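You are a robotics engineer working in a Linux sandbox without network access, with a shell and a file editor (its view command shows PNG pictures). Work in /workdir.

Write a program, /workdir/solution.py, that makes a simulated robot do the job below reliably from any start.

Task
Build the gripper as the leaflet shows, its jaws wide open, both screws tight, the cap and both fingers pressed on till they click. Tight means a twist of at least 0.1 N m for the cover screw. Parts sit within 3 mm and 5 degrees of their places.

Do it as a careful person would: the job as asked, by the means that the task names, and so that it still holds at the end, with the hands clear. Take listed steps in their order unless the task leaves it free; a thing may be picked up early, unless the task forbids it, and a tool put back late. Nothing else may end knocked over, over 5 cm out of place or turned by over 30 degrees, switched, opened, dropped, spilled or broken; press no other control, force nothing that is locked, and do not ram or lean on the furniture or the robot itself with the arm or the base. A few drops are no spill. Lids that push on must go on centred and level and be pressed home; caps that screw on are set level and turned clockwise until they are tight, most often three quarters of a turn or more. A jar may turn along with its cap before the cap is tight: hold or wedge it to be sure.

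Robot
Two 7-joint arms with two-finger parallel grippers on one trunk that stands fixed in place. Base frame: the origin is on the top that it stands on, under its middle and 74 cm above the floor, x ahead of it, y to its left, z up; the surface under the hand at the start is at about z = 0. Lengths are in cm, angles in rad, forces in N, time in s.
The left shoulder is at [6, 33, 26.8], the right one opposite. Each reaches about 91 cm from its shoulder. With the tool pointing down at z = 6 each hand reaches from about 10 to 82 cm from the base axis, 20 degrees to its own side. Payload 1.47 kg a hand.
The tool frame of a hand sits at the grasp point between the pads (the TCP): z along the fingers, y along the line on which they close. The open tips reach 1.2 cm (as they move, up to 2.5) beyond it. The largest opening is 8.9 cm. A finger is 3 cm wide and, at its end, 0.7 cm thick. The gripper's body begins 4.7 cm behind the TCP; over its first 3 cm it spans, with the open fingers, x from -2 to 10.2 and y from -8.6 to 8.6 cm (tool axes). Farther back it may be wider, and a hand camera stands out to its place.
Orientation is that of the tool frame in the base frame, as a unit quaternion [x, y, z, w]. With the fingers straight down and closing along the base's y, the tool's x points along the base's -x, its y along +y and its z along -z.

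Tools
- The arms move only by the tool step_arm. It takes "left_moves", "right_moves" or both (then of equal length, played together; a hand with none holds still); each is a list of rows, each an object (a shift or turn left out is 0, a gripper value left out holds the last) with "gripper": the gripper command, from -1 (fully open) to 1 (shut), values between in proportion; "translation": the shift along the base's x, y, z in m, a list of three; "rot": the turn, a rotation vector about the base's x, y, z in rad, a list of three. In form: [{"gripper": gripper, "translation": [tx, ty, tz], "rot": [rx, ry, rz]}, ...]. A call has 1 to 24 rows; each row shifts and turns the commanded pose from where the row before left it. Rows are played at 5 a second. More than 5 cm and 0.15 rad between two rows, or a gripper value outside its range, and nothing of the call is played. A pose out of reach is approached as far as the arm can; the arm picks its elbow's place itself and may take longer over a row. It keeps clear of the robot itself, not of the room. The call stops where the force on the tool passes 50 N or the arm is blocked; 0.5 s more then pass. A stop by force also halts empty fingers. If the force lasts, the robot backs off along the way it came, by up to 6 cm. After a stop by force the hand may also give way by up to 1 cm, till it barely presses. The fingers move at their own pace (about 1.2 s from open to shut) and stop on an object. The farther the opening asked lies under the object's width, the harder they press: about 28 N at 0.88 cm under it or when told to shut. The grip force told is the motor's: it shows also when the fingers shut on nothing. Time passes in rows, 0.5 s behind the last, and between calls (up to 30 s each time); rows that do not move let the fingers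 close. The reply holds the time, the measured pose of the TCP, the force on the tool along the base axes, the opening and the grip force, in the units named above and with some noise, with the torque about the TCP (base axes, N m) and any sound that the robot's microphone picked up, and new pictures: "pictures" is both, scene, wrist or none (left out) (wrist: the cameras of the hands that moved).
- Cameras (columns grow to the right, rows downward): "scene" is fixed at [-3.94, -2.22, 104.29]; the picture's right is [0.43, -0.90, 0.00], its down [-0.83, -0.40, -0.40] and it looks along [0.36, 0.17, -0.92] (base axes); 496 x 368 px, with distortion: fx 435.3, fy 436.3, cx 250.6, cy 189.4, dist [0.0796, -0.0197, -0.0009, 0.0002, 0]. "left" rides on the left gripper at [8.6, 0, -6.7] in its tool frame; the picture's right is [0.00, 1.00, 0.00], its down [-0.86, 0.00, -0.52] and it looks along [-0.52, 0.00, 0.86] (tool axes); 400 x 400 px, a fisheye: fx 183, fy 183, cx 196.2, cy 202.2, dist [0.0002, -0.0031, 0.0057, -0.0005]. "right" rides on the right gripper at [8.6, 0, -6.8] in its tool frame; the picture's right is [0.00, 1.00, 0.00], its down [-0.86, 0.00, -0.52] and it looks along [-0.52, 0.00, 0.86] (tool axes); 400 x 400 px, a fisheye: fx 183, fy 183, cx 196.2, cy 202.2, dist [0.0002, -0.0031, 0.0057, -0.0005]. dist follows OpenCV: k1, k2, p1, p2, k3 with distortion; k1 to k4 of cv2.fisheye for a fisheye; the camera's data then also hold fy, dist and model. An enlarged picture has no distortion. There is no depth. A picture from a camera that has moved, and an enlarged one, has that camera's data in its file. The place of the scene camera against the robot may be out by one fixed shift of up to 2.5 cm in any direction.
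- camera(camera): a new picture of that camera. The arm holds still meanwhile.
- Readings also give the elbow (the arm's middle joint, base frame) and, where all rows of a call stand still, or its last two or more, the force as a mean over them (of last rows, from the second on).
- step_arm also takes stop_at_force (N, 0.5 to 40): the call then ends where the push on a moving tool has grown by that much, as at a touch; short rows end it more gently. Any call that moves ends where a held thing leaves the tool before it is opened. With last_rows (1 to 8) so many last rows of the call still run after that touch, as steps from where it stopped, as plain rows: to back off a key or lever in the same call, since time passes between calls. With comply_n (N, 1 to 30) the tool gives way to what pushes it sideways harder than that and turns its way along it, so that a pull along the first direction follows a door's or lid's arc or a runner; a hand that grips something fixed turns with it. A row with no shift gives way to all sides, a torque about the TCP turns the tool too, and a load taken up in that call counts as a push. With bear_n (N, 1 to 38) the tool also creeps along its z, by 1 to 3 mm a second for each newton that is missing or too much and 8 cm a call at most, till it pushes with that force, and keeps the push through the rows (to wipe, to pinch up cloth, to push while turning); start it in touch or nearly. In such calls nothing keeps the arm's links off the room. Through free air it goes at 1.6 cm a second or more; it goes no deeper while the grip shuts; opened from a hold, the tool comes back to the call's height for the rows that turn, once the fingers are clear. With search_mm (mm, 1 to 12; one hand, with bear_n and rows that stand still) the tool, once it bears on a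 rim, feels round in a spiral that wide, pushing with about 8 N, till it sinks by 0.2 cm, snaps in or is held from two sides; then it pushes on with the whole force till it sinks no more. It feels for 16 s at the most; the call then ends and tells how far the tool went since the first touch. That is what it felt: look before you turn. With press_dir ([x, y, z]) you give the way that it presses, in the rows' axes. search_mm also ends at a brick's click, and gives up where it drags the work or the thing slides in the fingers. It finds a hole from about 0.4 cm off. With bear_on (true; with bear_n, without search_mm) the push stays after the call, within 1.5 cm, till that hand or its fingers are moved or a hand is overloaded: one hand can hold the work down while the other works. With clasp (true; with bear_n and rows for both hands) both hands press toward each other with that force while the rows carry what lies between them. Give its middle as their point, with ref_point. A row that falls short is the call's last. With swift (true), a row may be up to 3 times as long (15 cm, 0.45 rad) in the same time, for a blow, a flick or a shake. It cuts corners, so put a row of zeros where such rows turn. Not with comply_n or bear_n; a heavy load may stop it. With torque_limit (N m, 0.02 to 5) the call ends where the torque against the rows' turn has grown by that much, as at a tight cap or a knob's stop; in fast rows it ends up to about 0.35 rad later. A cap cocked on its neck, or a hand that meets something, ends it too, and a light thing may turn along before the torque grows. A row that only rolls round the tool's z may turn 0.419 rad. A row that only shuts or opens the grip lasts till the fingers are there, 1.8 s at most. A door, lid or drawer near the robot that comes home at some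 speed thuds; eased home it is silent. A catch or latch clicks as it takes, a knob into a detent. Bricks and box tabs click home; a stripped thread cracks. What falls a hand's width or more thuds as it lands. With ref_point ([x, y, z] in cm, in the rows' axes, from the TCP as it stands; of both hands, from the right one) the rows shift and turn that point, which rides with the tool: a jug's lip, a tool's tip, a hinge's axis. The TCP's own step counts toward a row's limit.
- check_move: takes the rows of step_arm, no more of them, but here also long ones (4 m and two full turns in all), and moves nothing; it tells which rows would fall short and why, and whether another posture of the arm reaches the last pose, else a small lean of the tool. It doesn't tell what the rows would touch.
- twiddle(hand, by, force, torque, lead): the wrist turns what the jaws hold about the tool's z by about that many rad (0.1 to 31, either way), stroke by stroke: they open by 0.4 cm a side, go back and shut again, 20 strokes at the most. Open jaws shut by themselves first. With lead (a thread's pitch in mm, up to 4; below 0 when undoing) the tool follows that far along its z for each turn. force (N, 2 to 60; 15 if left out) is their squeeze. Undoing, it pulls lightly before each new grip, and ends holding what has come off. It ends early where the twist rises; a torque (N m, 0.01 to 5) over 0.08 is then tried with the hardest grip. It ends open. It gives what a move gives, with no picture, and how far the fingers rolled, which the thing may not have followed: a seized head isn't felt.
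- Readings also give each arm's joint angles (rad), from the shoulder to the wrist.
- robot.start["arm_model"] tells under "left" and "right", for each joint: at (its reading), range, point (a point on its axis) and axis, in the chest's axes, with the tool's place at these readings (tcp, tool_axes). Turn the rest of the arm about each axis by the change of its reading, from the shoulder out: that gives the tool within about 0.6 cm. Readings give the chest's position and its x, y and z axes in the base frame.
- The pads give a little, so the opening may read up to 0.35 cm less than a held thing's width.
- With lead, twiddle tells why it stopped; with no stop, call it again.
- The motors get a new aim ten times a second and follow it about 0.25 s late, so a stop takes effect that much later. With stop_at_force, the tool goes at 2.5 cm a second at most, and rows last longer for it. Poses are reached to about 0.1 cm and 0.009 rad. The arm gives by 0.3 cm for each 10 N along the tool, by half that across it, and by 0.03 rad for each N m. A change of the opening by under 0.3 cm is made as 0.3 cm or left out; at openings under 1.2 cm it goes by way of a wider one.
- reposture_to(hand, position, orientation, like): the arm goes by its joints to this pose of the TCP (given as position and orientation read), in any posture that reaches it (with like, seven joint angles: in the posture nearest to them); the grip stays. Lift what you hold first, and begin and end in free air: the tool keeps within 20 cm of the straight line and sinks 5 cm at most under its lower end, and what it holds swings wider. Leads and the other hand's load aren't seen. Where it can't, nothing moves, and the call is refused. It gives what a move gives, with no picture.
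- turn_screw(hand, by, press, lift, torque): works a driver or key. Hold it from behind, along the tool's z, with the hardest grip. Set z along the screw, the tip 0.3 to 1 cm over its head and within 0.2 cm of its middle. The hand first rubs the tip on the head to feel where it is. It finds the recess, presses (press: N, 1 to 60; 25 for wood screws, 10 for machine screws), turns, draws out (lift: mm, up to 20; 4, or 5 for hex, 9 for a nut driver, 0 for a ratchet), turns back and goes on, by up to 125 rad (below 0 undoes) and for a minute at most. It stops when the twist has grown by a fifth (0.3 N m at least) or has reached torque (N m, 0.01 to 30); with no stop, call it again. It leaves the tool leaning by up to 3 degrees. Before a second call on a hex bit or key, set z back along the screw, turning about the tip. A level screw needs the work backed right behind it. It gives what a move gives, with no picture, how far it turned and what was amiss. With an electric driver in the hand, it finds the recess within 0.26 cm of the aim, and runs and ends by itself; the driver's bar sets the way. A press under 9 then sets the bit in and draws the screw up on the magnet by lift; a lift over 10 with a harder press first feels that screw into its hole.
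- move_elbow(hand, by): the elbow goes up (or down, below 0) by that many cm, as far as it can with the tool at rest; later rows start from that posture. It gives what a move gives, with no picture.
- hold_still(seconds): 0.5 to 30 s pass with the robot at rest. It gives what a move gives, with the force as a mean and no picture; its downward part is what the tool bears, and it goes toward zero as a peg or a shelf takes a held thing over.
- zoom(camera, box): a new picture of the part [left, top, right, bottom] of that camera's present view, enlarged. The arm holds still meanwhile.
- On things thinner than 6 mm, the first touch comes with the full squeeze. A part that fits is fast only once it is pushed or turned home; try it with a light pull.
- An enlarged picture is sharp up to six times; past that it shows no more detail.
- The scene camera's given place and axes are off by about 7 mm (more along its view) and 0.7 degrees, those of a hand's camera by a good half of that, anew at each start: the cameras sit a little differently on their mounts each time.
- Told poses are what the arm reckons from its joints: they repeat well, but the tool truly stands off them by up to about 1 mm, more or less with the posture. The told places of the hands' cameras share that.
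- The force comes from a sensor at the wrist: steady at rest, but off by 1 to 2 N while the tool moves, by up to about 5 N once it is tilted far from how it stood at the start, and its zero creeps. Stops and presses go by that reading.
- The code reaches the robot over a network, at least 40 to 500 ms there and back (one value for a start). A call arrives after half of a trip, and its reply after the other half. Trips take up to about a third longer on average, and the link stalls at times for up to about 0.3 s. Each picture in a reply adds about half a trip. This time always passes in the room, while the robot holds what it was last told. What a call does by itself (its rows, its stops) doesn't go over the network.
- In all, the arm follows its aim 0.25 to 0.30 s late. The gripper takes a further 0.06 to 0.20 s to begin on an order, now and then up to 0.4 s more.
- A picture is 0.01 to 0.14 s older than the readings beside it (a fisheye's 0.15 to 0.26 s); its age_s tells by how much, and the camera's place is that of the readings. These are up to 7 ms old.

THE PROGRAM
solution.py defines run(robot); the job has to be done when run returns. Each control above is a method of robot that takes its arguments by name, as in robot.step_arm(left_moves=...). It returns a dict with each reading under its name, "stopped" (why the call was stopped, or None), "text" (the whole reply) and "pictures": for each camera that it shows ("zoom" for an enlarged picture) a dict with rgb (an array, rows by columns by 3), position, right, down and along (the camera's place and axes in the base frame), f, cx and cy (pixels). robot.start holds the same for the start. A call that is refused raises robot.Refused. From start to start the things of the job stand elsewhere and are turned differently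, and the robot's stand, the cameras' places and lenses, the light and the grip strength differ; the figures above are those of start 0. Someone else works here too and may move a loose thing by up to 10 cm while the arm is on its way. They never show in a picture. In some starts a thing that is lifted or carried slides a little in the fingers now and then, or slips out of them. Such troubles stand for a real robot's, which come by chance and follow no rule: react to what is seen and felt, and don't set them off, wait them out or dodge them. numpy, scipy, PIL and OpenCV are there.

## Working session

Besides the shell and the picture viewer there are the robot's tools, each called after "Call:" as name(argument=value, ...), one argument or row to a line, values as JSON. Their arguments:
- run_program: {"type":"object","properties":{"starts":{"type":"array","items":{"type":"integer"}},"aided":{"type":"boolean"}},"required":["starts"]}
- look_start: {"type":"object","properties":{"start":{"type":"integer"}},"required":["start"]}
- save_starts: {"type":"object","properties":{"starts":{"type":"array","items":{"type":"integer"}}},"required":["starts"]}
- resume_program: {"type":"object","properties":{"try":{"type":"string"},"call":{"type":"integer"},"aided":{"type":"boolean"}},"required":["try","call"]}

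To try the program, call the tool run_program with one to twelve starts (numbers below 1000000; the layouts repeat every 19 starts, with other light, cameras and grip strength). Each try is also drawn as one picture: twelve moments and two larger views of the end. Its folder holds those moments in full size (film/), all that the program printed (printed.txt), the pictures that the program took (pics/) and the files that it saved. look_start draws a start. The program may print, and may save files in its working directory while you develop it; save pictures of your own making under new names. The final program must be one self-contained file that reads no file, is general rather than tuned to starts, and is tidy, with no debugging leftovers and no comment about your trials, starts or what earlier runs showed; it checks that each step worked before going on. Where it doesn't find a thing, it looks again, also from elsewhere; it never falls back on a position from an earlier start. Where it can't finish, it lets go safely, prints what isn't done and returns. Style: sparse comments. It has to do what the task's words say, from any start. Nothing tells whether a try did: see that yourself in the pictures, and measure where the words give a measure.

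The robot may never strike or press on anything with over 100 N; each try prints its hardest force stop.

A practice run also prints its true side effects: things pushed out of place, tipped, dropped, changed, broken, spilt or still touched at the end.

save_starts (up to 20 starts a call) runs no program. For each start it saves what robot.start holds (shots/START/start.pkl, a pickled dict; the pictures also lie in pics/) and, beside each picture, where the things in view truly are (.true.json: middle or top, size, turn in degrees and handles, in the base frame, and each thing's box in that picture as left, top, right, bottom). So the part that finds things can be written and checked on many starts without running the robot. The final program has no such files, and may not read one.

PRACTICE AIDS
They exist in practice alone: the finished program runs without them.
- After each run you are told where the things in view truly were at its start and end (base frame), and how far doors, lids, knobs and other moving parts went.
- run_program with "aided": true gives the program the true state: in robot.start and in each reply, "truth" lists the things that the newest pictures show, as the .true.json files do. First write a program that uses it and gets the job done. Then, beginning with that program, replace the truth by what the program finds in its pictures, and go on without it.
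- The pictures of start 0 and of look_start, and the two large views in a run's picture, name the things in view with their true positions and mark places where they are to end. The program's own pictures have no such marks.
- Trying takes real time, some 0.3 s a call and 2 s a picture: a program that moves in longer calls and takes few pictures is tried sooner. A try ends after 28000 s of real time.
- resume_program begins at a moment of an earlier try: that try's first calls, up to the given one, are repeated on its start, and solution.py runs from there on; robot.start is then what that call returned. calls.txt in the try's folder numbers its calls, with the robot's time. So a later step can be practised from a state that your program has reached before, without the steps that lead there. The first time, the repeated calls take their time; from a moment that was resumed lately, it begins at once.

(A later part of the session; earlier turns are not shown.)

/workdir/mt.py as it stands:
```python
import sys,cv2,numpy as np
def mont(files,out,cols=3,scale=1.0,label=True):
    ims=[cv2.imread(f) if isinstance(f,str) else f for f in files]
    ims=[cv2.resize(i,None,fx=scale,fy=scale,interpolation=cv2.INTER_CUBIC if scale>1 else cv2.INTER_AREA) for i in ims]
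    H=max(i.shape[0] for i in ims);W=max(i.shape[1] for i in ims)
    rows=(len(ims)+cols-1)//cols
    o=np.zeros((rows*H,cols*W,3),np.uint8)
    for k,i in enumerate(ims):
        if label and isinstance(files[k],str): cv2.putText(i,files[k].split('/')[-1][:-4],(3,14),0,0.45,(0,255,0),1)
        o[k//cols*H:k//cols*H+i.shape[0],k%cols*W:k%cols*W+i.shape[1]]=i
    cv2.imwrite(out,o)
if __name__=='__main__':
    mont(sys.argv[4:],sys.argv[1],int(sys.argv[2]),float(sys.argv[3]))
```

```bash
cd /workdir && ls && wc -l src/*.py dev.py shapes_dev.py x1.py && cat runs/010_start0/trace.txt | head -60
```

```text
__pycache__
build.sh
dev.py
lib0.py
mont.py
mt.py
pics
rect.py
runs
shapes_dev.py
shots
solution.py
src
start0
t1.py
t2.py
t3.py
v
x1.py
   74 src/a_geom.py
   92 src/b_shape.py
    7 src/c_parts.py
  134 src/d_vision.py
  308 src/e_motion.py
   14 src/y_debug.py
   29 dev.py
  107 shapes_dev.py
   26 x1.py
  791 total
   0 travel left 0.01 [ 0.02 -0.07  0.    0.    0.   -0.  ] 1.80 None
   0 plan [ 12. -60.   0.] 23 0.26 [(np.float64(3.9269908169872414), 0.1)]
   0 plan [ 31. -60.   0.] 24 0.25 [(np.float64(4.71238898038469), 0.1)]
   0 plan [ 50. -60.   0.] 19 0.25 [(np.float64(4.71238898038469), 0.1)]
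   0 plan [ 50. -42.   0.] 19 0.25 [(np.float64(5.497787143782138), 0.1)]
   0 plan [ 31. -42.   0.] 24 0.25 [(np.float64(4.71238898038469), 0.1)]
   0 plan [ 12. -42.   0.] 11 0.26 [(np.float64(4.71238898038469), 0.1)]
   0 travel right 0.00 [-0.07 -0.05  0.05  0.    0.    0.  ] 15.10 None
   0 travel right 0.01 [-0.06 -0.07  0.03  0.    0.    0.01] 17.00 None
   1 plan [ 12. -24.   0.] 11 0.25 [(np.float64(0.0), 0.1)]
   1 plan [ 31. -24.   0.] 24 0.24 [(np.float64(5.497787143782138), 0.1)]
   1 travel right 0.00 [-0.05 -0.08  0.01  0.    0.   -0.  ] 21.60 None
   2 plan [ 50. -24.   0.] 19 0.24 [(np.float64(4.71238898038469), 0.1)]
   2 travel right 0.02 [-0.03 -0.   -0.01  0.   -0.   -0.  ] 24.20 None
   2 travel right 0.02 [ 0.02 -0.    0.03 -0.   -0.    0.  ] 25.90 None
   2 travel right 0.02 [-0.    0.02  0.06 -0.    0.    0.  ] 27.20 None
   3 plan [50. -6.  0.] 19 0.24 [(np.float64(4.71238898038469), 0.1)]
   3 travel right 0.01 [-0.    0.01 -0.04  0.    0.    0.  ] 29.10 None
   3 travel right 0.14 [-0.08  0.2  -0.07  0.   -0.   -0.  ] 31.30 None
   3 travel right 0.13 [ 0.02  0.02 -0.01  0.   -0.   -0.  ] 33.20 None
   4 plan [31. -6.  0.] 24 0.23 [(np.float64(5.497787143782138), 0.1)]
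   4 travel right 0.03 [ 0.01  0.01 -0.07 -0.   -0.    0.  ] 35.20 None
   4 travel right 0.00 [ 0.01  0.01 -0.02 -0.   -0.   -0.  ] 36.80 None
   4 travel right 0.01 [ 0.04  0.   -0.01  0.   -0.   -0.  ] 38.00 None
   5 plan [12. -6.  0.] 12 0.24 [(np.float64(0.0), 0.1)]
   5 travel right 0.00 [ 0.03  0.02  0.02  0.    0.   -0.  ] 40.40 None
   6 travel right 0.03 [ 0.03  0.05  0.02 -0.01  0.   -0.  ] 43.00 None
   6 plan [12. 12.  0.] 17 0.25 [(np.float64(3.141592653589793), 0.1)]
   6 travel left 0.04 [ 0.    0.01 -0.04  0.    0.    0.  ] 45.60 None
   6 travel left 0.06 [ 0.01 -0.06  0.03  0.    0.    0.  ] 47.90 None
   7 plan [31. 12.  0.] 24 0.25 [(np.float64(3.9269908169872414), 0.1)]
   7 travel left 0.04 [-0.04  0.03  0.02  0.   -0.   -0.  ] 49.80 None
   7 travel left 0.07 [-0.01 -0.04 -0.    0.   -0.   -0.  ] 51.50 None
   7 travel left 0.03 [ 0.01  0.03  0.05 -0.   -0.   -0.  ] 53.00 None
   7 travel left 0.05 [-0.01 -0.01  0.05 -0.    0.   -0.  ] 54.20 None
   8 plan [50. 12.  0.] 19 0.26 [(np.float64(3.9269908169872414), 0.1)]
   8 travel left 0.02 [ 0.03 -0.04  0.01  0.    0.    0.  ] 56.10 None
   8 travel left 0.08 [ 0.06  0.   -0.07  0.   -0.    0.  ] 58.40 None
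   8 travel left 0.07 [-0.01 -0.08  0.02 -0.   -0.   -0.  ] 60.30 None
   9 plan [50. 30.  0.] 19 0.26 [(np.float64(4.71238898038469), 0.1)]
   9 travel left 0.01 [ 0.02 -0.02  0.02  0.    0.    0.  ] 62.10 None
   9 travel left 0.20 [ 0.02  0.09 -0.03 -0.   -0.    0.  ] 64.30 None
   9 travel left 0.18 [-0.02 -0.01  0.02 -0.   -0.    0.  ] 66.30 None
  10 plan [31. 30.  0.] 23 0.28 [(np.float64(4.71238898038469), 0.1)]
  10 travel left 0.04 [ 0.04 -0.04 -0.    0.    0.    0.  ] 68.20 None
  10 travel left 0.03 [0.04 0.02 0.02 0.   0.   0.  ] 69.90 None
  10 travel left 0.02 [ 0.05 -0.04  0.03  0.   -0.    0.  ] 71.10 None
  11 plan [12. 30.  0.] 9 0.28 [(np.float64(5.497787143782138), 0.1)]
  11 refused left [ 0.24 -1.17  0.22  2.62  0.06  1.96  2.67] it found no way there; nothing moved
  11 refused left [-0.62 -1.28  0.37  2.6   0.22  2.06  2.67] it found no way there; nothing moved
  11 travel left 0.06 [-0.01  0.01 -0.04  0.   -0.    0.  ] 75.00 None
  12 plan [12. 48.  0.] 18 0.27 [(np.float64(4.71238898038469), 0.1)]
  12 travel left 0.05 [-0.05 -0.03 -0.06 -0.   -0.   -0.  ] 76.90 None
  12 travel left 0.01 [ 0.01 -0.03 -0.01 -0.    0.   -0.  ] 78.80 None
  12 travel left 0.03 [-0.   -0.03 -0.   -0.   -0.    0.  ] 80.00 None
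  13 plan [31. 48.  0.] 24 0.26 [(np.float64(4.71238898038469), 0.1)]
  13 travel left 0.02 [-0.02 -0.02 -0.05 -0.   -0.    0.  ] 82.70 None
  14 plan [50. 48.  0.] 19 0.25 [(np.float64(4.71238898038469), 0.1)]
  14 travel left 0.01 [-0.01  0.05 -0.01 -0.   -0.    0.  ] 85.30 None
  15 plan [50. 64.  0.] 19 0.28 [(np.float64(4.71238898038469), 0.1)]
```

```bash
cd /workdir && cat src/a_geom.py src/b_shape.py src/c_parts.py src/d_vision.py
```

```text
"""Builds the leaflet's rack-and-pinion gripper with two arms. Lengths are in cm."""
import itertools

import cv2
import numpy as np
from numpy.linalg import inv, norm
from scipy.spatial.transform import Rotation

PI = np.pi
X, Y, Z = np.eye(3)
HANDS = ("left", "right")


class Failed(Exception):
    """A step that did not work."""


# ---------------------------------------------------------------- poses

def pose(at=(0, 0, 0), rot=None):
    T = np.eye(4)
    T[:3, 3] = at
    if rot is not None:
        T[:3, :3] = rot
    return T


def shift(x=0.0, y=0.0, z=0.0):
    return pose((x, y, z))


def turn(axis, angle=1.0):
    return pose(rot=Rotation.from_rotvec(np.multiply(axis, angle)).as_matrix())


def carry(T, points):
    return np.asarray(points, float) @ T[:3, :3].T + T[:3, 3]


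def unit(v):
    return v / (norm(v, axis=-1, keepdims=True) + 1e-12)


def gap_between(A, B):
    """Shift and rotation vector, in the outer frame, that take pose A to pose B."""
    return np.r_[B[:3, 3] - A[:3, 3], Rotation.from_matrix(B[:3, :3] @ A[:3, :3].T).as_rotvec()]


def nudged(T, d):
    return pose(T[:3, 3] + d[:3], turn(d[3:])[:3, :3] @ T[:3, :3])


def heading(v):
    return np.arctan2(v[1], v[0])


def angle_between(a, b):
    return np.arccos(np.clip(unit(a) @ unit(b), -1, 1))


def wrap(angle, period=2 * PI):
    return (angle + period / 2) % period - period / 2


def swung(T, axis, to):
    """T, turned about its origin by the least angle that lays its own axis along 'to'."""
    now = T[:3, :3] @ axis
    return nudged(T, np.r_[0, 0, 0, unit(np.cross(now, to)) * angle_between(now, to)])


def tool_down(yaw=0.0, pitch=0.0):
    """Fingers down; a positive pitch lifts the camera's side."""
    return turn(Z, yaw) @ turn(Y, PI + pitch)


# ---------------------------------------------------------------- shapes

def rect(x0, x1, y0, y1):
    return [(x0, y0), (x1, y0), (x1, y1), (x0, y1)]


def prism(outline, z0, z1, cut=False, edges="bst"):
    """'edges' names those that show: bottom, sides, top."""
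    return dict(outline=np.array(outline, float), z=(z0, z1), cut=cut, edges=edges)


def rod(r, z0, z1, at=(0, 0), cut=False, edges="bst"):
    a = np.arange(48) * PI / 24
    return dict(prism(np.c_[np.cos(a), np.sin(a)] * r + at, z0, z1, cut, edges), r=r, at=np.array(at, float))


class Shape:
    """A stack of prisms and rods, with sample points along its edges."""

    def __init__(self, solids, spacing, cell=0.01):
        self.solids, self.spacing, self.cell = solids, spacing, cell
        corners = np.vstack([s["outline"] for s in solids])
        self.levels = np.unique([s["z"] for s in solids])
        self.low = np.r_[corners.min(0), self.levels[0]]
        self.high = np.r_[corners.max(0), self.levels[-1]]
        self.middle = (self.low + self.high) / 2
        self.radius = norm(self.high - self.low) / 2
        self.layers = self._raster()
        self.points, self.tangents = self._edges()

    def _raster(self):
        size = np.ceil((self.high - self.low)[:2] / self.cell).astype(int) + 3
        layers = np.zeros((len(self.levels) + 1, size[1], size[0]), np.uint8)
        for layer, z in zip(layers[1:], (self.levels[1:] + self.levels[:-1]) / 2):
            for s in self.solids:
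                if s["z"][0] < z < s["z"][1]:
                    pixels = np.round(((s["outline"] - self.low[:2]) / self.cell + 1) * 16).astype(np.int32)
                    cv2.fillPoly(layer, [pixels], int(not s["cut"]), shift=4)
            layer[:] = cv2.erode(layer, np.ones((3, 3), np.uint8))
        return layers

    def _along(self, a, b):
        n = max(1, int(norm(b - a) / self.spacing + 0.37))
        return a + (b - a) * ((np.arange(n) + 0.5) / n)[:, None], np.tile(unit(b - a), (n, 1))

    def _edges(self):
        runs = []
        for s in self.solids:
            for z, name in zip(s["z"], "bt"):
                if name not in s["edges"]:
                    continue
                if "r" in s:
                    a = np.linspace(0, 2 * PI, max(16, int(2 * PI * s["r"] / self.spacing)), endpoint=False)
                    out = np.c_[np.cos(a), np.sin(a), 0 * a]
                    runs.append((out * s["r"] + np.r_[s["at"], z], np.cross(Z, out)))
                else:
                    ring = np.c_[s["outline"], np.full(len(s["outline"]), z)]
                    runs += [self._along(a, b) for a, b in zip(ring, np.roll(ring, -1, 0))]
            if "s" in s["edges"] and "r" not in s:
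                runs += [self._along(np.r_[c, s["z"][0]], np.r_[c, s["z"][1]]) for c in s["outline"]]
        return tuple(np.vstack(part) for part in zip(*runs))

    def edges_from(self, eye):
        """Edge points and tangents, with the outlines that rods show to this eye."""
        runs = [(self.points, self.tangents)]
        for s in self.solids:
            if "r" in s and "s" in s["edges"] and not s["cut"]:
                away = eye[:2] - s["at"]
                half = np.arccos(min(1.0, s["r"] / (norm(away) + 1e-9)))
                for a in heading(away) + np.array([-half, half]) if half > 0 else ():
                    c = s["at"] + s["r"] * np.array([np.cos(a), np.sin(a)])
                    runs.append(self._along(np.r_[c, s["z"][0]], np.r_[c, s["z"][1]]))
        return tuple(np.vstack(part) for part in zip(*runs))

    def inside(self, points):
        cells = ((points[..., :2] - self.low[:2]) / self.cell + 1.5).astype(np.int32)
        return self.layers[np.searchsorted(self.levels, points[..., 2]),
                           cells[..., 1].clip(0, self.layers.shape[1] - 1),
                           cells[..., 0].clip(0, self.layers.shape[2] - 1)] > 0

    def hides(self, points, eye, samples=40):
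        """Which points this shape hides from the eye, all in its own frame."""
        way = unit(eye - points) + 1e-9
        a, b = (self.low - points) / way, (self.high - points) / way
        near = np.maximum(np.minimum(a, b).max(1), 5 * self.cell)
        far = np.minimum(np.maximum(a, b).min(1), norm(eye - points, axis=1))
        hit = far > near
        t = near[hit, None] + (far - near)[hit, None] * np.linspace(0.02, 1, samples) ** 1.5
        hit[hit] = self.inside(points[hit, None] + way[hit, None] * t[..., None]).any(1)
        return hit


# ---------------------------------------------------------------- the things

PALM = Shape([prism(rect(-2.2, 2.2, -9, 9), -12, -4.4)], 5, 0.2)
JAW = Shape([prism(rect(-1.58, 1.58, -0.04, 0.75), -4, 0.06), prism(rect(-0.85, 0.85, 0, 1.3), -4, -0.75),
             prism(rect(-1.4, 1.4, -0.1, 2.2), -7.5, -3.7), prism(rect(-1.0, 1.0, 0, 5), -7.5, -4.6)], 5, 0.02)


# ---------------------------------------------------------------- pictures and edge fitting

class View:
    """An enlarged picture with its camera; 'mount' is the hand's correction of the told camera pose."""

    def __init__(self, picture, mount, tool=None, screens=()):
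        self.rgb, self.f = picture["rgb"], picture["f"]
        self.centre = np.array([picture["cx"], picture["cy"]])
        axes = np.c_[picture["right"], picture["down"], picture["along"]]
        self.told = pose(picture["position"], Rotation.from_matrix(axes).as_matrix())
        self.mount, self.tool, self.screens = mount, tool, list(screens)
        self.fields = {}

    @property
    def camera(self):
        return self.told @ self.mount

    def project(self, points):
        p = carry(inv(self.camera), points)
        return p[..., :2] / np.maximum(p[..., 2:], 0.1) * self.f + self.centre

    def on_plane(self, pixels, z):
        pixels = np.atleast_2d(pixels)
        way = np.c_[(pixels - self.centre) / self.f, np.ones(len(pixels))] @ self.camera[:3, :3].T
        return self.camera[:3, 3] + way * (z - self.camera[2, 3]) / np.minimum(way[:, 2:], -1e-3)

    def scale_at(self, point):
        """Pixels to the cm."""
        return self.f / max(1.0, carry(inv(self.camera), point)[2])

    def field(self, blur):
        """Colour gradients as a doubled-angle vector (two channels), and the local brightness."""
        if blur not in self.fields:
            image = cv2.GaussianBlur(self.rgb.astype(np.float32), (0, 0), blur)
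            gx = cv2.Sobel(image, cv2.CV_32F, 1, 0) * (blur / 8)
            gy = cv2.Sobel(image, cv2.CV_32F, 0, 1) * (blur / 8)
            self.fields[blur] = np.dstack([(gx * gx - gy * gy).mean(2), 2 * (gx * gy).mean(2), image.mean(2)])
        return self.fields[blur]

    def sample(self, image, pixels):
        flat = pixels.reshape(len(pixels), -1, 2).astype(np.float32)
        found = cv2.remap(image, flat, None, cv2.INTER_LINEAR, borderMode=cv2.BORDER_CONSTANT)
        return found.reshape(pixels.shape[:-1] + image.shape[2:])

    def open_to(self, points, screens=()):
        """Which points lie in the picture, hidden neither by the hand nor by the screens."""
        pixels = self.project(points)
        seen = ((pixels > 4) & (pixels < np.array(self.rgb.shape[1::-1]) - 5)).all(1)
        for shape, T in self.screens + list(screens):
            back = inv(T)
            seen[seen] = ~shape.hides(carry(back, points[seen]), carry(back, self.camera[:3, 3]))
        return seen

    def edges_of(self, shape, T, screens=(), every=1):
        """The shape's visible edge points, with their pixels and their normals in the picture."""
        eye = carry(inv(T), self.camera[:3, 3])
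        own, tangents = (a[::every] for a in shape.edges_from(eye))
        seen = ~shape.hides(own, eye) & (norm(np.cross(tangents, unit(own - eye)), axis=1) > 0.2)
        seen[seen] = self.open_to(carry(T, own[seen]), screens)
        own, tangents = own[seen], tangents[seen]
        pixels = self.project(carry(T, own))
        along = unit(self.project(carry(T, own + 0.01 * tangents)) - pixels)
        return own, pixels, along[:, ::-1] * (1, -1)

    def nearest_edges(self, pixels, normals, blur, reach):
        """Offset along each normal to the likeliest picture edge, and that edge's strength (0 to 1)."""
        step = max(0.5, blur * 0.7)
        offsets = np.arange(-np.ceil(reach / step) - 1, np.ceil(reach / step) + 2) * step
        spots = pixels[:, None] + offsets[:, None] * normals[:, None]
        side = normals[:, None, ::-1] * (1.5 * blur, -1.5 * blur)
        field = sum(self.sample(self.field(blur), spots + k * side) for k in (-1, 0, 1)) / 3
        power = np.sqrt(np.maximum((field[..., :2] * doubled(normals)[:, None]).sum(2), 0))
        left, mid, right = power[:, :-2], power[:, 1:-1], power[:, 2:]
        strength = mid ** 2 / (mid ** 2 + edge_floor(field[:, 1:-1, 2]) ** 2) * ((mid >= left) & (mid > right))
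        best = (strength * np.exp(-(offsets[1:-1] / reach) ** 2)).argmax(1)
        left, mid, right, strength = (a[np.arange(len(best)), best] for a in (left, mid, right, strength))
        between = (0.5 * (right - left) / (2 * mid - left - right + 1e-6)).clip(-0.5, 0.5)
        return offsets[1:-1][best] + between * step, strength


def doubled(normals):
    return np.c_[normals[:, 0] ** 2 - normals[:, 1] ** 2, 2 * normals[:, 0] * normals[:, 1]]


def edge_floor(brightness):
    """The gradient at which an edge counts half."""
    return 1.0 + 0.02 * brightness


def edge_terms(view, shape, T, blur, reach, screens=()):
    """Weighted misses in pixels, and their slopes for the shape's pose and for the camera's mount."""
    own, pixels, normals = view.edges_of(shape, T, screens)
    if len(own) < 6:
        return np.zeros(0), np.zeros((0, 6)), np.zeros((0, 6))
    miss, strength = view.nearest_edges(pixels, normals, blur, reach)
    weight = strength / np.sqrt(1 + (miss / (0.3 * reach)) ** 2) / blur
    points = carry(T, own)
    p = carry(inv(view.camera), points)
    slope = np.c_[normals, -(normals * p[:, :2]).sum(1) / p[:, 2]] * (view.f / p[:, 2] * weight)[:, None]
    outer = slope @ view.camera[:3, :3].T
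    return miss * weight, np.c_[outer, np.cross(points - T[:3, 3], outer)], -np.c_[slope, np.cross(p, slope)]


def schedule(view, T, slack):
    """Blur and reach, from coarse to fine, for a pose that may be out by 'slack'."""
    reach = max(2.5, slack * view.scale_at(T[:3, 3]))
    reaches = np.geomspace(reach, 2.0, 3 + int(2.5 * np.log2(reach / 2)))
    return [(min((0.8, 1.5, 3.0), key=lambda b: abs(b - r / 6)), r) for r in reaches] + [(0.8, 2.0)] * 2


def fit(views, shape, T, slack, leeway=(0.5, 0.5, 0.5, 0.3, 0.3, 0.3), screens=(), prior=None):
    """Draws a pose onto the pictures' edges; 'leeway' tells how far it may stray from the prior."""
    prior = T if prior is None else prior
    hold = np.diag(3.0 / np.array(leeway)) if np.ndim(leeway) == 1 else 3.0 * inv(leeway)
    for blur, reach in schedule(views[0], T, slack):
        terms = [edge_terms(v, shape, T, blur, reach, screens) for v in views]
        A = np.vstack([t[1] for t in terms] + [hold])
        b = np.concatenate([t[0] for t in terms] + [hold @ gap_between(T, prior)])
        T = nudged(T, np.linalg.lstsq(A, b, rcond=None)[0])
    return T


def support(views, shape, T, screens=(), reach=2.0):
    """The share of the shape's visible edge points that the pictures bear out, and their number."""
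    found = []
    for view in views:
        _, pixels, normals = view.edges_of(shape, T, screens)
        if len(pixels):
            miss, strength = view.nearest_edges(pixels, normals, 0.8, reach)
            found.append(strength * np.exp(-0.5 * (miss / reach) ** 2))
    found = np.concatenate(found + [np.zeros(1)])
    return found.mean(), len(found)
```

```bash
cd /workdir && cat src/e_motion.py src/y_debug.py x1.py dev.py build.sh
```

```text
# ---------------------------------------------------------------- kinematics and clearance

WIDEST = 8.9


def tip_reach(gap):
    """How far the fingertips stand out beyond the TCP."""
    return np.sqrt(25 - (gap - 2.1) ** 2 / 4) - 2.48


def jaw_balls(gap):
    """The two jaws as balls (x, y, z, radius) in the tool frame."""
    tip, half, balls = tip_reach(gap), gap / 2, []
    for s in (-1, 1):
        balls += [(x, s * (half + 0.33), tip - z, 0.33)
                  for x in (-1.2, -0.6, 0, 0.6, 1.2) for z in (0.33, 0.9, 1.6, 2.5, 3.5)]
        balls += [(x, s * (half + 0.9), tip - z, 0.32) for x in (-0.45, 0.45) for z in (1.15, 2, 3)]
        balls += [(x, s * (half + 0.8), tip - z, 0.8) for x in (-0.6, 0.6) for z in (4.6, 5.8)]
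        balls += [(0, s * (half + 2.3), tip - 5.8, 1.0), (0, s * (4.2 + 0.39 * gap), tip - 6.8, 1.1)]
    return np.array(balls)


PALM_BALLS = np.array(
    [(0, y, -6.7, 2.1) for y in (-3.3, 0, 3.3)] + [(0, y, -9.7, 3.0) for y in (-2.4, 2.4)]
    + [(8.5, 0, -7.5, 2.0), (5.5, 0, -9.5, 1.2), (-4.2, 0, -8.5, 2.0), (-4.2, 0, -10.8, 2.0)]
    + [(0, 0, -z, 4.5) for z in (13.5, 17, 21, 25)])


def hand_balls(gap):
    return np.vstack([jaw_balls(gap), PALM_BALLS])


def placed(poses, balls):
    """The balls at each of the poses."""
    centres = np.einsum("nij,kj->nki", poses[:, :3, :3], balls[:, :3]) + poses[:, None, :3, 3]
    return np.concatenate([centres, np.broadcast_to(balls[:, 3:], centres.shape[:2] + (1,))], 2)


def blocks_of(shape, T):
    """A shape's solids as obstacles: pose, half sizes, whether round."""
    blocks = []
    for s in shape.solids:
        if not s["cut"]:
            low, high = np.r_[s["outline"].min(0), s["z"][0]], np.r_[s["outline"].max(0), s["z"][1]]
            blocks.append((T @ pose((low + high) / 2), (high - low) / 2, "r" in s))
    return blocks


def clearance(balls, blocks):
    """For each set of balls, its least distance from the table and the blocks (4 cm at most)."""
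    least = np.minimum((balls[..., 2] - balls[..., 3]).min(-1), 4.0)
    low = (balls[..., :3] - balls[..., 3:]).reshape(-1, 3).min(0) - 4
    high = (balls[..., :3] + balls[..., 3:]).reshape(-1, 3).max(0) + 4
    for T, half, is_round in blocks:
        extent = np.abs(T[:3, :3]) @ half
        if (T[:3, 3] + extent < low).any() or (T[:3, 3] - extent > high).any():
            continue
        p = np.abs((balls[..., :3] - T[:3, 3]) @ T[:3, :3])
        d = np.stack([np.hypot(p[..., 0], p[..., 1]) - half[0], p[..., 2] - half[2]], -1) if is_round else p - half
        distance = np.sqrt((np.maximum(d, 0) ** 2).sum(-1)) + np.minimum(d.max(-1), 0)
        least = np.minimum(least, (distance - balls[..., 3]).min(-1))
    return least


class Arm:
    def __init__(self, model, chest):
        self.zero, self.limits = np.array(model["at"]), np.array(model["range"]) + (0.05, -0.05)
        self.points, self.axes = np.array(model["point"]) + chest, unit(np.array(model["axis"]))
        self.tcp = pose(np.add(model["tcp"], chest), Rotation.from_matrix(np.transpose(model["tool_axes"])).as_matrix())
        self.foot = self.points[0] * (1, 1, 0)
        shoulder, top, elbow, wrist = self.points[[0, 2, 3, 4]]
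        bend = wrist + self.axes[4] * ((elbow - wrist) @ self.axes[4])
        self.link_balls = {
            2: [(*c, 7.5) for c in np.linspace(shoulder, top, 5)[2:]] + [(*(elbow + k * self.axes[3]), 6) for k in (-5, 5)],
            4: [(*c, 5.5) for c in np.linspace(bend, wrist, 7)] + [(*(wrist + k * self.axes[5]), 5) for k in (-4.5, 4.5)]}

    def frames(self, q):
        """For each posture, how each link has moved from the model's posture."""
        angles = np.atleast_2d(q) - self.zero
        steps = np.tile(np.eye(4), angles.shape + (1, 1))
        steps[..., :3, :3] = Rotation.from_rotvec((angles[..., None] * self.axes).reshape(-1, 3)).as_matrix().reshape(-1, 7, 3, 3)
        steps[..., :3, 3] = self.points - np.einsum("njab,jb->nja", steps[..., :3, :3], self.points)
        for j in range(1, 7):
            steps[:, j] = steps[:, j - 1] @ steps[:, j]
        return steps

    def tool(self, q):
        return self.frames(q)[:, 6] @ self.tcp

    def balls(self, q):
        frames = self.frames(q)
        return np.concatenate([placed(frames[:, j], np.array(b)) for j, b in self.link_balls.items()], 1)

    def solve(self, goals, q, rounds=40, relax=0.1):
        """Postures for the tool poses, found from the seeds q, and which of them arrive."""
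        q = np.array(q, float)
        for k in range(rounds + 1):
            frames = self.frames(q)
            T = frames[:, 6] @ self.tcp
            error = np.c_[(goals[..., :3, 3] - T[:, :3, 3]) / 30,
                          Rotation.from_matrix(goals[..., :3, :3] @ T[:, :3, :3].transpose(0, 2, 1)).as_rotvec()]
            if k == rounds:
                return q, norm(error, axis=1) < 0.003
            axes = np.einsum("njab,jb->nja", frames[..., :3, :3], self.axes)
            points = np.einsum("njab,jb->nja", frames[..., :3, :3], self.points) + frames[..., :3, 3]
            J = np.concatenate([np.cross(axes, T[:, None, :3, 3] - points) / 30, axes], 2).transpose(0, 2, 1)
            ease = -relax * self.strain(q, slope=True).clip(-2, 2) * (k < rounds - 8)
            wanted = error - np.einsum("nij,nj->ni", J, ease)
            pull = np.linalg.solve(J @ J.transpose(0, 2, 1) + 0.002 * np.eye(6), wanted[..., None])[..., 0]
            step = ease + np.einsum("nij,ni->nj", J, pull)
            q = (q + step / np.maximum(1, np.abs(step).max(1, keepdims=True) / 0.5)).clip(*self.limits.T)

    def strain(self, q, slope=False):
        """How awkward a posture is: a twisted upper arm, joints near their stops."""
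        over = q - q.clip(self.limits[:, 0] + 0.35, self.limits[:, 1] - 0.35)
        twist = np.array([0, 0, 0.5, 0, 0.05, 0, 0])
        return 2 * twist * q + 12 * over if slope else (twist * q ** 2 + 6 * over ** 2).sum(-1)

    def seeds(self, goal, now):
        swing = heading(goal[:3, 3] - self.foot) * self.axes[0, 2]
        rough = [(swing, 0, 0, 2.0, a, b, c) for a, b in ((0, 1.2), (-1.5, 1.2), (1.5, 1.2), (0, -0.6), (-2.6, 0.8), (2.6, 0.8))
                 for c in (-2.1, 0, 2.1)]
        return np.vstack([now, rough]).clip(*self.limits.T)


COLUMNS = [(shift(6, y, 17), np.array([7.0, 7.0, 17.0]), True) for y in (-33, 33)]
TRUNK = [(shift(0, 0, 8), np.array([7.0, 4.5, 8.0]), False), (shift(0, 0, 50), np.array([5.0, 5.0, 50.0]), True)]


class Rig:
    """The robot, with the aims last given to it."""

    def __init__(self, robot):
        self.robot, self.state = robot, dict(robot.start)
        chest = np.array(self.state["chest position"])
        self.arms = {h: Arm(robot.start["arm_model"][h], chest) for h in HANDS}
        self.aim = {h: self.tool(h) for h in HANDS}
        self.mount = {h: np.eye(4) for h in HANDS}
        self.lens = {h: inv(self.tool(h)) @ View(robot.start["pictures"][h], self.mount[h]).told for h in HANDS}
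        self.load = {h: np.zeros((0, 4)) for h in HANDS}
        self.random = np.random.default_rng(0)

    def call(self, name, **arguments):
        reply = getattr(self.robot, name)(**arguments)
        self.state.update(reply)
        return reply

    def tool(self, hand):
        return pose(self.state[hand + "_position"], Rotation.from_quat(self.state[hand + "_orientation"]).as_matrix())

    def joints(self, hand):
        return np.array(self.state[hand + "_joint angles"])

    def gap(self, hand):
        return self.state[hand + "_finger_gap"]

    def force(self, hand):
        return np.array(self.state[hand + "_wrist_force"])

    def eye(self, hand):
        """The camera's pose in the tool frame."""
        return self.lens[hand] @ self.mount[hand]

    # ---- straight moves

    def line(self, hand, goal, step=4.0, **options):
        """Moves straight to the goal in rows of 'step' cm; returns why it stopped, if it did."""
        start = self.aim[hand]
        whole = gap_between(start, goal)
        n = int(max(1, np.ceil(norm(whole[:3]) / step), np.ceil(norm(whole[3:]) / np.clip(0.1 * step, 0.02, 0.13))))
        marks = np.round(np.outer(np.arange(n + 1) / n, whole * (0.01, 0.01, 0.01, 1, 1, 1)), 4)
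        rows = [{"translation": d[:3].tolist(), "rot": d[3:].tolist()} for d in np.round(np.diff(marks, axis=0), 4)]
        for k in range(0, n, 24):
            stopped = self.call("step_arm", **{hand + "_moves": rows[k:k + 24]}, **options)["stopped"]
            if stopped:
                self.aim[hand] = self.tool(hand)
                if "row's line" in stopped:
                    way = unit(whole[:3])
                    self.aim[hand][:3, 3] = start[:3, 3] + way * ((self.tool(hand) - start)[:3, 3] @ way)
                    self.aim[hand][:3, :3] = (start if norm(whole[3:]) < 0.01 else self.tool(hand))[:3, :3]
                return stopped
        self.aim[hand] = nudged(start, marks[-1] * (100, 100, 100, 1, 1, 1))
        short = gap_between(self.tool(hand), self.aim[hand])
        if norm(short[:3]) > 1.0 or norm(short[3:]) > 0.08:
            self.aim[hand] = self.tool(hand)
            return "fell short"
        return None

    def jaws(self, hand, gap):
        """Opens or shuts to this gap; 0 is the hardest grip."""
        self.call("step_arm", **{hand + "_moves": [{"gripper": float(np.clip(1 - 2 * gap / WIDEST, -1, 1))}]})

    def rest(self, hand, rows=2):
        self.call("step_arm", **{hand + "_moves": [{}] * rows})

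    # ---- planned moves

    def room(self, hand, q, blocks, gap=None):
        """Clearance of arm, hand and load in each posture, from the blocks and from the robot itself."""
        arm, other = self.arms[hand], HANDS[hand == "left"]
        own = np.vstack([hand_balls(self.gap(hand) if gap is None else gap), self.load[hand]])
        hands, links = placed(arm.tool(q), own), arm.balls(q)
        least = np.minimum(clearance(hands, blocks + COLUMNS + TRUNK), clearance(links, blocks + TRUNK))
        least = np.minimum(least, clearance(links[:, 7:], COLUMNS))
        stout = hands[:, own[:, 3] > 0.9]
        theirs = np.vstack([self.arms[other].balls(self.joints(other))[0],
                            placed(self.tool(other)[None], PALM_BALLS)[0]])[None]
        for a, b in ((np.concatenate([stout, links], 1), theirs), (stout, links[:, :5])):
            apart = norm(a[:, :, None, :3] - b[:, None, :, :3], axis=-1) - a[:, :, None, 3] - b[:, None, :, 3]
            least = np.minimum(least, apart.min((1, 2)))
        return least

    def postures(self, hand, poses, blocks, gap=None, margin=0.0):
        """Postures for the first pose from which the others follow in straight moves, easiest first, with costs."""
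        arm, now = self.arms[hand], self.joints(hand)
        q, good = arm.solve(poses[0], arm.seeds(poses[0], now))
        q = q[good]
        if not len(q):
            return []
        q = q[np.unique(np.round(q / 0.4), axis=0, return_index=True)[1]]
        good, cost, after = self.room(hand, q, blocks, gap) > margin, arm.strain(q), q
        for T in poses[1:]:
            before = after
            after, arrives = arm.solve(T, before, 12)
            good &= arrives & (np.abs(after - before).max(1) < 1.2) & (self.room(hand, after, [], gap) > -0.3)
            good &= clearance(arm.balls(after), blocks) > 0
            cost = np.maximum(cost, arm.strain(after))
        cost = cost + 0.12 * norm(q - now, axis=1) + 0.6 * (np.abs(after[:, 5]) < 0.2)
        return [(cost[i], q[i]) for i in np.argsort(cost) if good[i]]

    def route(self, hand, goal, blocks):
        """Postures that lead to the goal posture in clear joint moves, or None."""
        arm, start = self.arms[hand], self.joints(hand)
        ends = self.room(hand, np.array([start, goal]), blocks)

        def clear(a, b):
            q = np.linspace(a, b, 4 + int(np.abs(b - a).max() / 0.05))
            at = arm.tool(q)[:, :3, 3]
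            needed = np.minimum(2.5, np.min([0.8 * e - 0.1 + 0.2 * norm(at - arm.tool(p)[0, :3, 3], axis=1)
                                             for e, p in zip(ends, (start, goal))], axis=0))
            return (self.room(hand, q, blocks) > needed).all()

        def raised(q, by):
            return arm.solve(shift(z=by) @ arm.tool(q), [q], 12)[0][0]

        if clear(start, goal):
            return [goal]
        for attempt in range(80):
            rise = (5, 10, 16, 22)[attempt % 4]
            path = [raised(start, rise), raised(goal, rise), goal]
            if attempt >= 4:
                between = (path[0] + path[1]) / 2 + self.random.normal(0, 0.2 + 0.008 * attempt, 7)
                path.insert(1, between.clip(*arm.limits.T))
            if all(clear(a, b) for a, b in zip([start] + path, path)):
                return path
        return None

    def travel(self, hand, goal, q, blocks):
        """Goes through free air to the goal pose, in posture q. Tells whether it arrived."""
        arm, path = self.arms[hand], self.route(hand, q, blocks)
        if path is None:
            return False
        for end in path:
            start = self.joints(hand)
            pieces = 1 + int(np.abs(end - start).max() / 1.3)
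            for k, like in enumerate(np.linspace(start, end, pieces + 1)[1:], 1):
                T = goal if end is q and k == pieces else arm.tool(like)[0]
                try:
                    reply = self.call("reposture_to", hand=hand, position=T[:3, 3].tolist(), like=like.tolist(),
                                      orientation=Rotation.from_matrix(T[:3, :3]).as_quat().tolist())
                except self.robot.Refused as refusal:
                    trace("refused", hand, like, refusal)
                    return False
                trace("travel", hand, np.abs(self.joints(hand) - like).max(), gap_between(self.tool(hand), T), reply["time"], reply["stopped"])
                self.aim[hand] = self.tool(hand) if reply["stopped"] else T
                if reply["stopped"]:
                    return False
        return True

    def reach(self, hand, poses, blocks, gap=None):
        """Travels to the first pose, in a posture fit for the others."""
        return any(self.travel(hand, poses[0], q, blocks) for _, q in self.postures(hand, poses, blocks, gap)[:4])

    # ---- pictures

    def snap(self, hand, point, half):
        """An enlarged picture from the hand's camera, of what lies within 'half' cm of the point."""
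        fisheye = self.robot.start["pictures"][hand]
        p = carry(inv(self.tool(hand) @ self.eye(hand)), point)
        centre = np.array([fisheye["cx"], fisheye["cy"]]) + fisheye["f"] * unit(p[:2]) * angle_between(p, Z)
        size = np.clip(fisheye["f"] * np.arctan(half / norm(p)), 33, 110)
        centre = centre.clip(size, np.array(fisheye["rgb"].shape[1::-1]) - size)
        box = np.round(np.r_[centre - size, centre + size]).astype(int).tolist()
        view = View(self.call("zoom", camera=hand, box=box)["pictures"]["zoom"], self.mount[hand])
        view.tool = pose(self.tool(hand)[:3, 3], (view.told @ inv(self.lens[hand]))[:3, :3])
        gap = self.gap(hand)
        view.screens = [(PALM, view.tool)] + [(JAW, view.tool @ turn(Z, a) @ shift(0, gap / 2, tip_reach(gap))) for a in (0, PI)]
        keep(view, hand, gap)
        return view

    def viewpoint(self, hand, point, distance, yaw, lean):
        """The tool pose whose camera sees the point, clear of the jaws, leaning so far from the vertical."""
        eye = self.eye(hand)
        sight = eye[:3, :3] @ turn(X, 0.14)[:3, 2]
        T = tool_down(yaw, angle_between(sight, Z) - lean)
        return pose(point - carry(T, eye[:3, 3] + sight * distance), T[:3, :3])


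# DEBUG-BEGIN
import os as _os, pickle as _pickle, time as _time
_COUNT = [0]
np.set_printoptions(precision=2, suppress=True, linewidth=200)
def trace(*a):
    with open("trace.txt", "a") as f:
        print("%4d" % _COUNT[0], *[("%.2f" % x if isinstance(x, float) else x) for x in a], file=f)
def keep(view, hand, gap):
    _COUNT[0] += 1
    _os.makedirs("views", exist_ok=True)
    cv2.imwrite("views/%03d.jpg" % _COUNT[0], view.rgb[..., ::-1], [cv2.IMWRITE_JPEG_QUALITY, 97])
    _pickle.dump(dict(f=view.f, centre=view.centre, told=view.told, mount=view.mount.copy(), tool=view.tool, hand=hand, gap=gap), open("views/%03d.pkl" % _COUNT[0], "wb"))
# DEBUG-END
def run(robot):
    rig=Rig(robot)
    blocks=[(shift(70,0,13),np.array([22,100,14.]),False),(shift(40,0,4),np.array([60,100,5.]),False)]
    def park(h):
        s=1 if h=='left' else -1
        print('park',rig.reach(h,[shift(26,s*50,36)@tool_down(0)],blocks))
    park('left')
    for h,ys in (('right',(-60,-42,-24,-6)),('left',(12,30,48,64))):
        for j,y in enumerate(ys):
            for x in (12,31,50)[::1-2*(j%2)]:
                P=np.array([x,y,0.]); t=_time.process_time(); opts=[]
                for yaw in np.arange(8)*PI/4:
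                    for lean in (0.1,0.35,0.6):
                        T=rig.viewpoint(h,P,38,yaw,lean)
                        r=rig.postures(h,[T],blocks)
                        if r: opts.append((r[0][0]+3*lean,T,r[0][1],yaw,lean))
                opts.sort(key=lambda o:o[0])
                trace('plan',P,len(opts),_time.process_time()-t,[o[3:] for o in opts[:1]])
                for o in opts[:4]:
                    if rig.travel(h,o[1],o[2],blocks):
                        rig.snap(h,P,14); break
        park(h)
    rig.reach('left',[shift(30,22,22)@tool_down(-2.4,-0.5)],blocks)
    rig.snap('left',np.array([0,0,15.]),20)
    q=rig.joints('left'); rig.line('left',shift(z=3)@rig.aim['left']); print(rig.joints('left')-q)
    print(rig.state['text'])
import glob,pickle,os,json
for _f in sorted(glob.glob('/workdir/src/*.py')):
    exec(compile(open(_f).read(),_f,'exec'))
from mt import mont
np.set_printoptions(precision=3,suppress=True,linewidth=170)
def draw(view,items,scale=2,gam=0.7,screens=()):
    im=cv2.resize(view.rgb[...,::-1],None,fx=scale,fy=scale,interpolation=cv2.INTER_CUBIC)
    im=(255*(im/255.)**gam).astype(np.uint8)
    for shape,T in items:
        _,px,n=view.edges_of(shape,T,[s for s in list(screens)+list(items) if s[1] is not T])
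        if not len(px): continue
        miss,st=view.nearest_edges(px,n,0.8,2.0)
        for p,m,s in zip(px,miss,st):
            q=((p+0.5)*scale-0.5)*16
            cv2.circle(im,(int(q[0]),int(q[1])),14,(0,255,0) if s>0.5 and abs(m)<1.3 else (255,0,255),-1,cv2.LINE_AA,4)
    return im
def trace(*a): print(*[("%.2f" % x if isinstance(x, float) else x) for x in a])
def loadview(d,n,mount=None):
    m=pickle.load(open(f'{d}/views/{n:03d}.pkl','rb')); T=m['told']
    v=View(dict(rgb=cv2.imread(f'{d}/views/{n:03d}.jpg')[...,::-1].copy(),f=m['f'],cx=m['centre'][0],cy=m['centre'][1],position=T[:3,3],right=T[:3,0],down=T[:3,1],along=T[:3,2]),m['mount'] if mount is None else mount[m['hand']],m['tool'])
    gap=m['gap']; v.hand=m['hand']; v.gap=gap
    v.screens=[(PALM, v.tool)] + [(JAW, v.tool @ turn(Z, a) @ shift(0, gap / 2, tip_reach(gap))) for a in (0, PI)]
    return v
def truth(i):
    seen={}
    for c in ['scene','left','right']:
        for t in json.load(open(f'/workdir/shots/{i%19}/pics/000_{c}.true.json'))['things']: seen[(t['name'],tuple(t['centre']))]=t
    return list(seen.values())
def show(T): return np.r_[T[:3,3],np.degrees(heading(T[:3,0])),np.degrees(angle_between(T[:3,2],Z))].round(2)
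#!/bin/bash
# build.sh [extra test file]
cd /workdir; cat src/*.py $1 > solution.py; python3 -m py_compile solution.py
```

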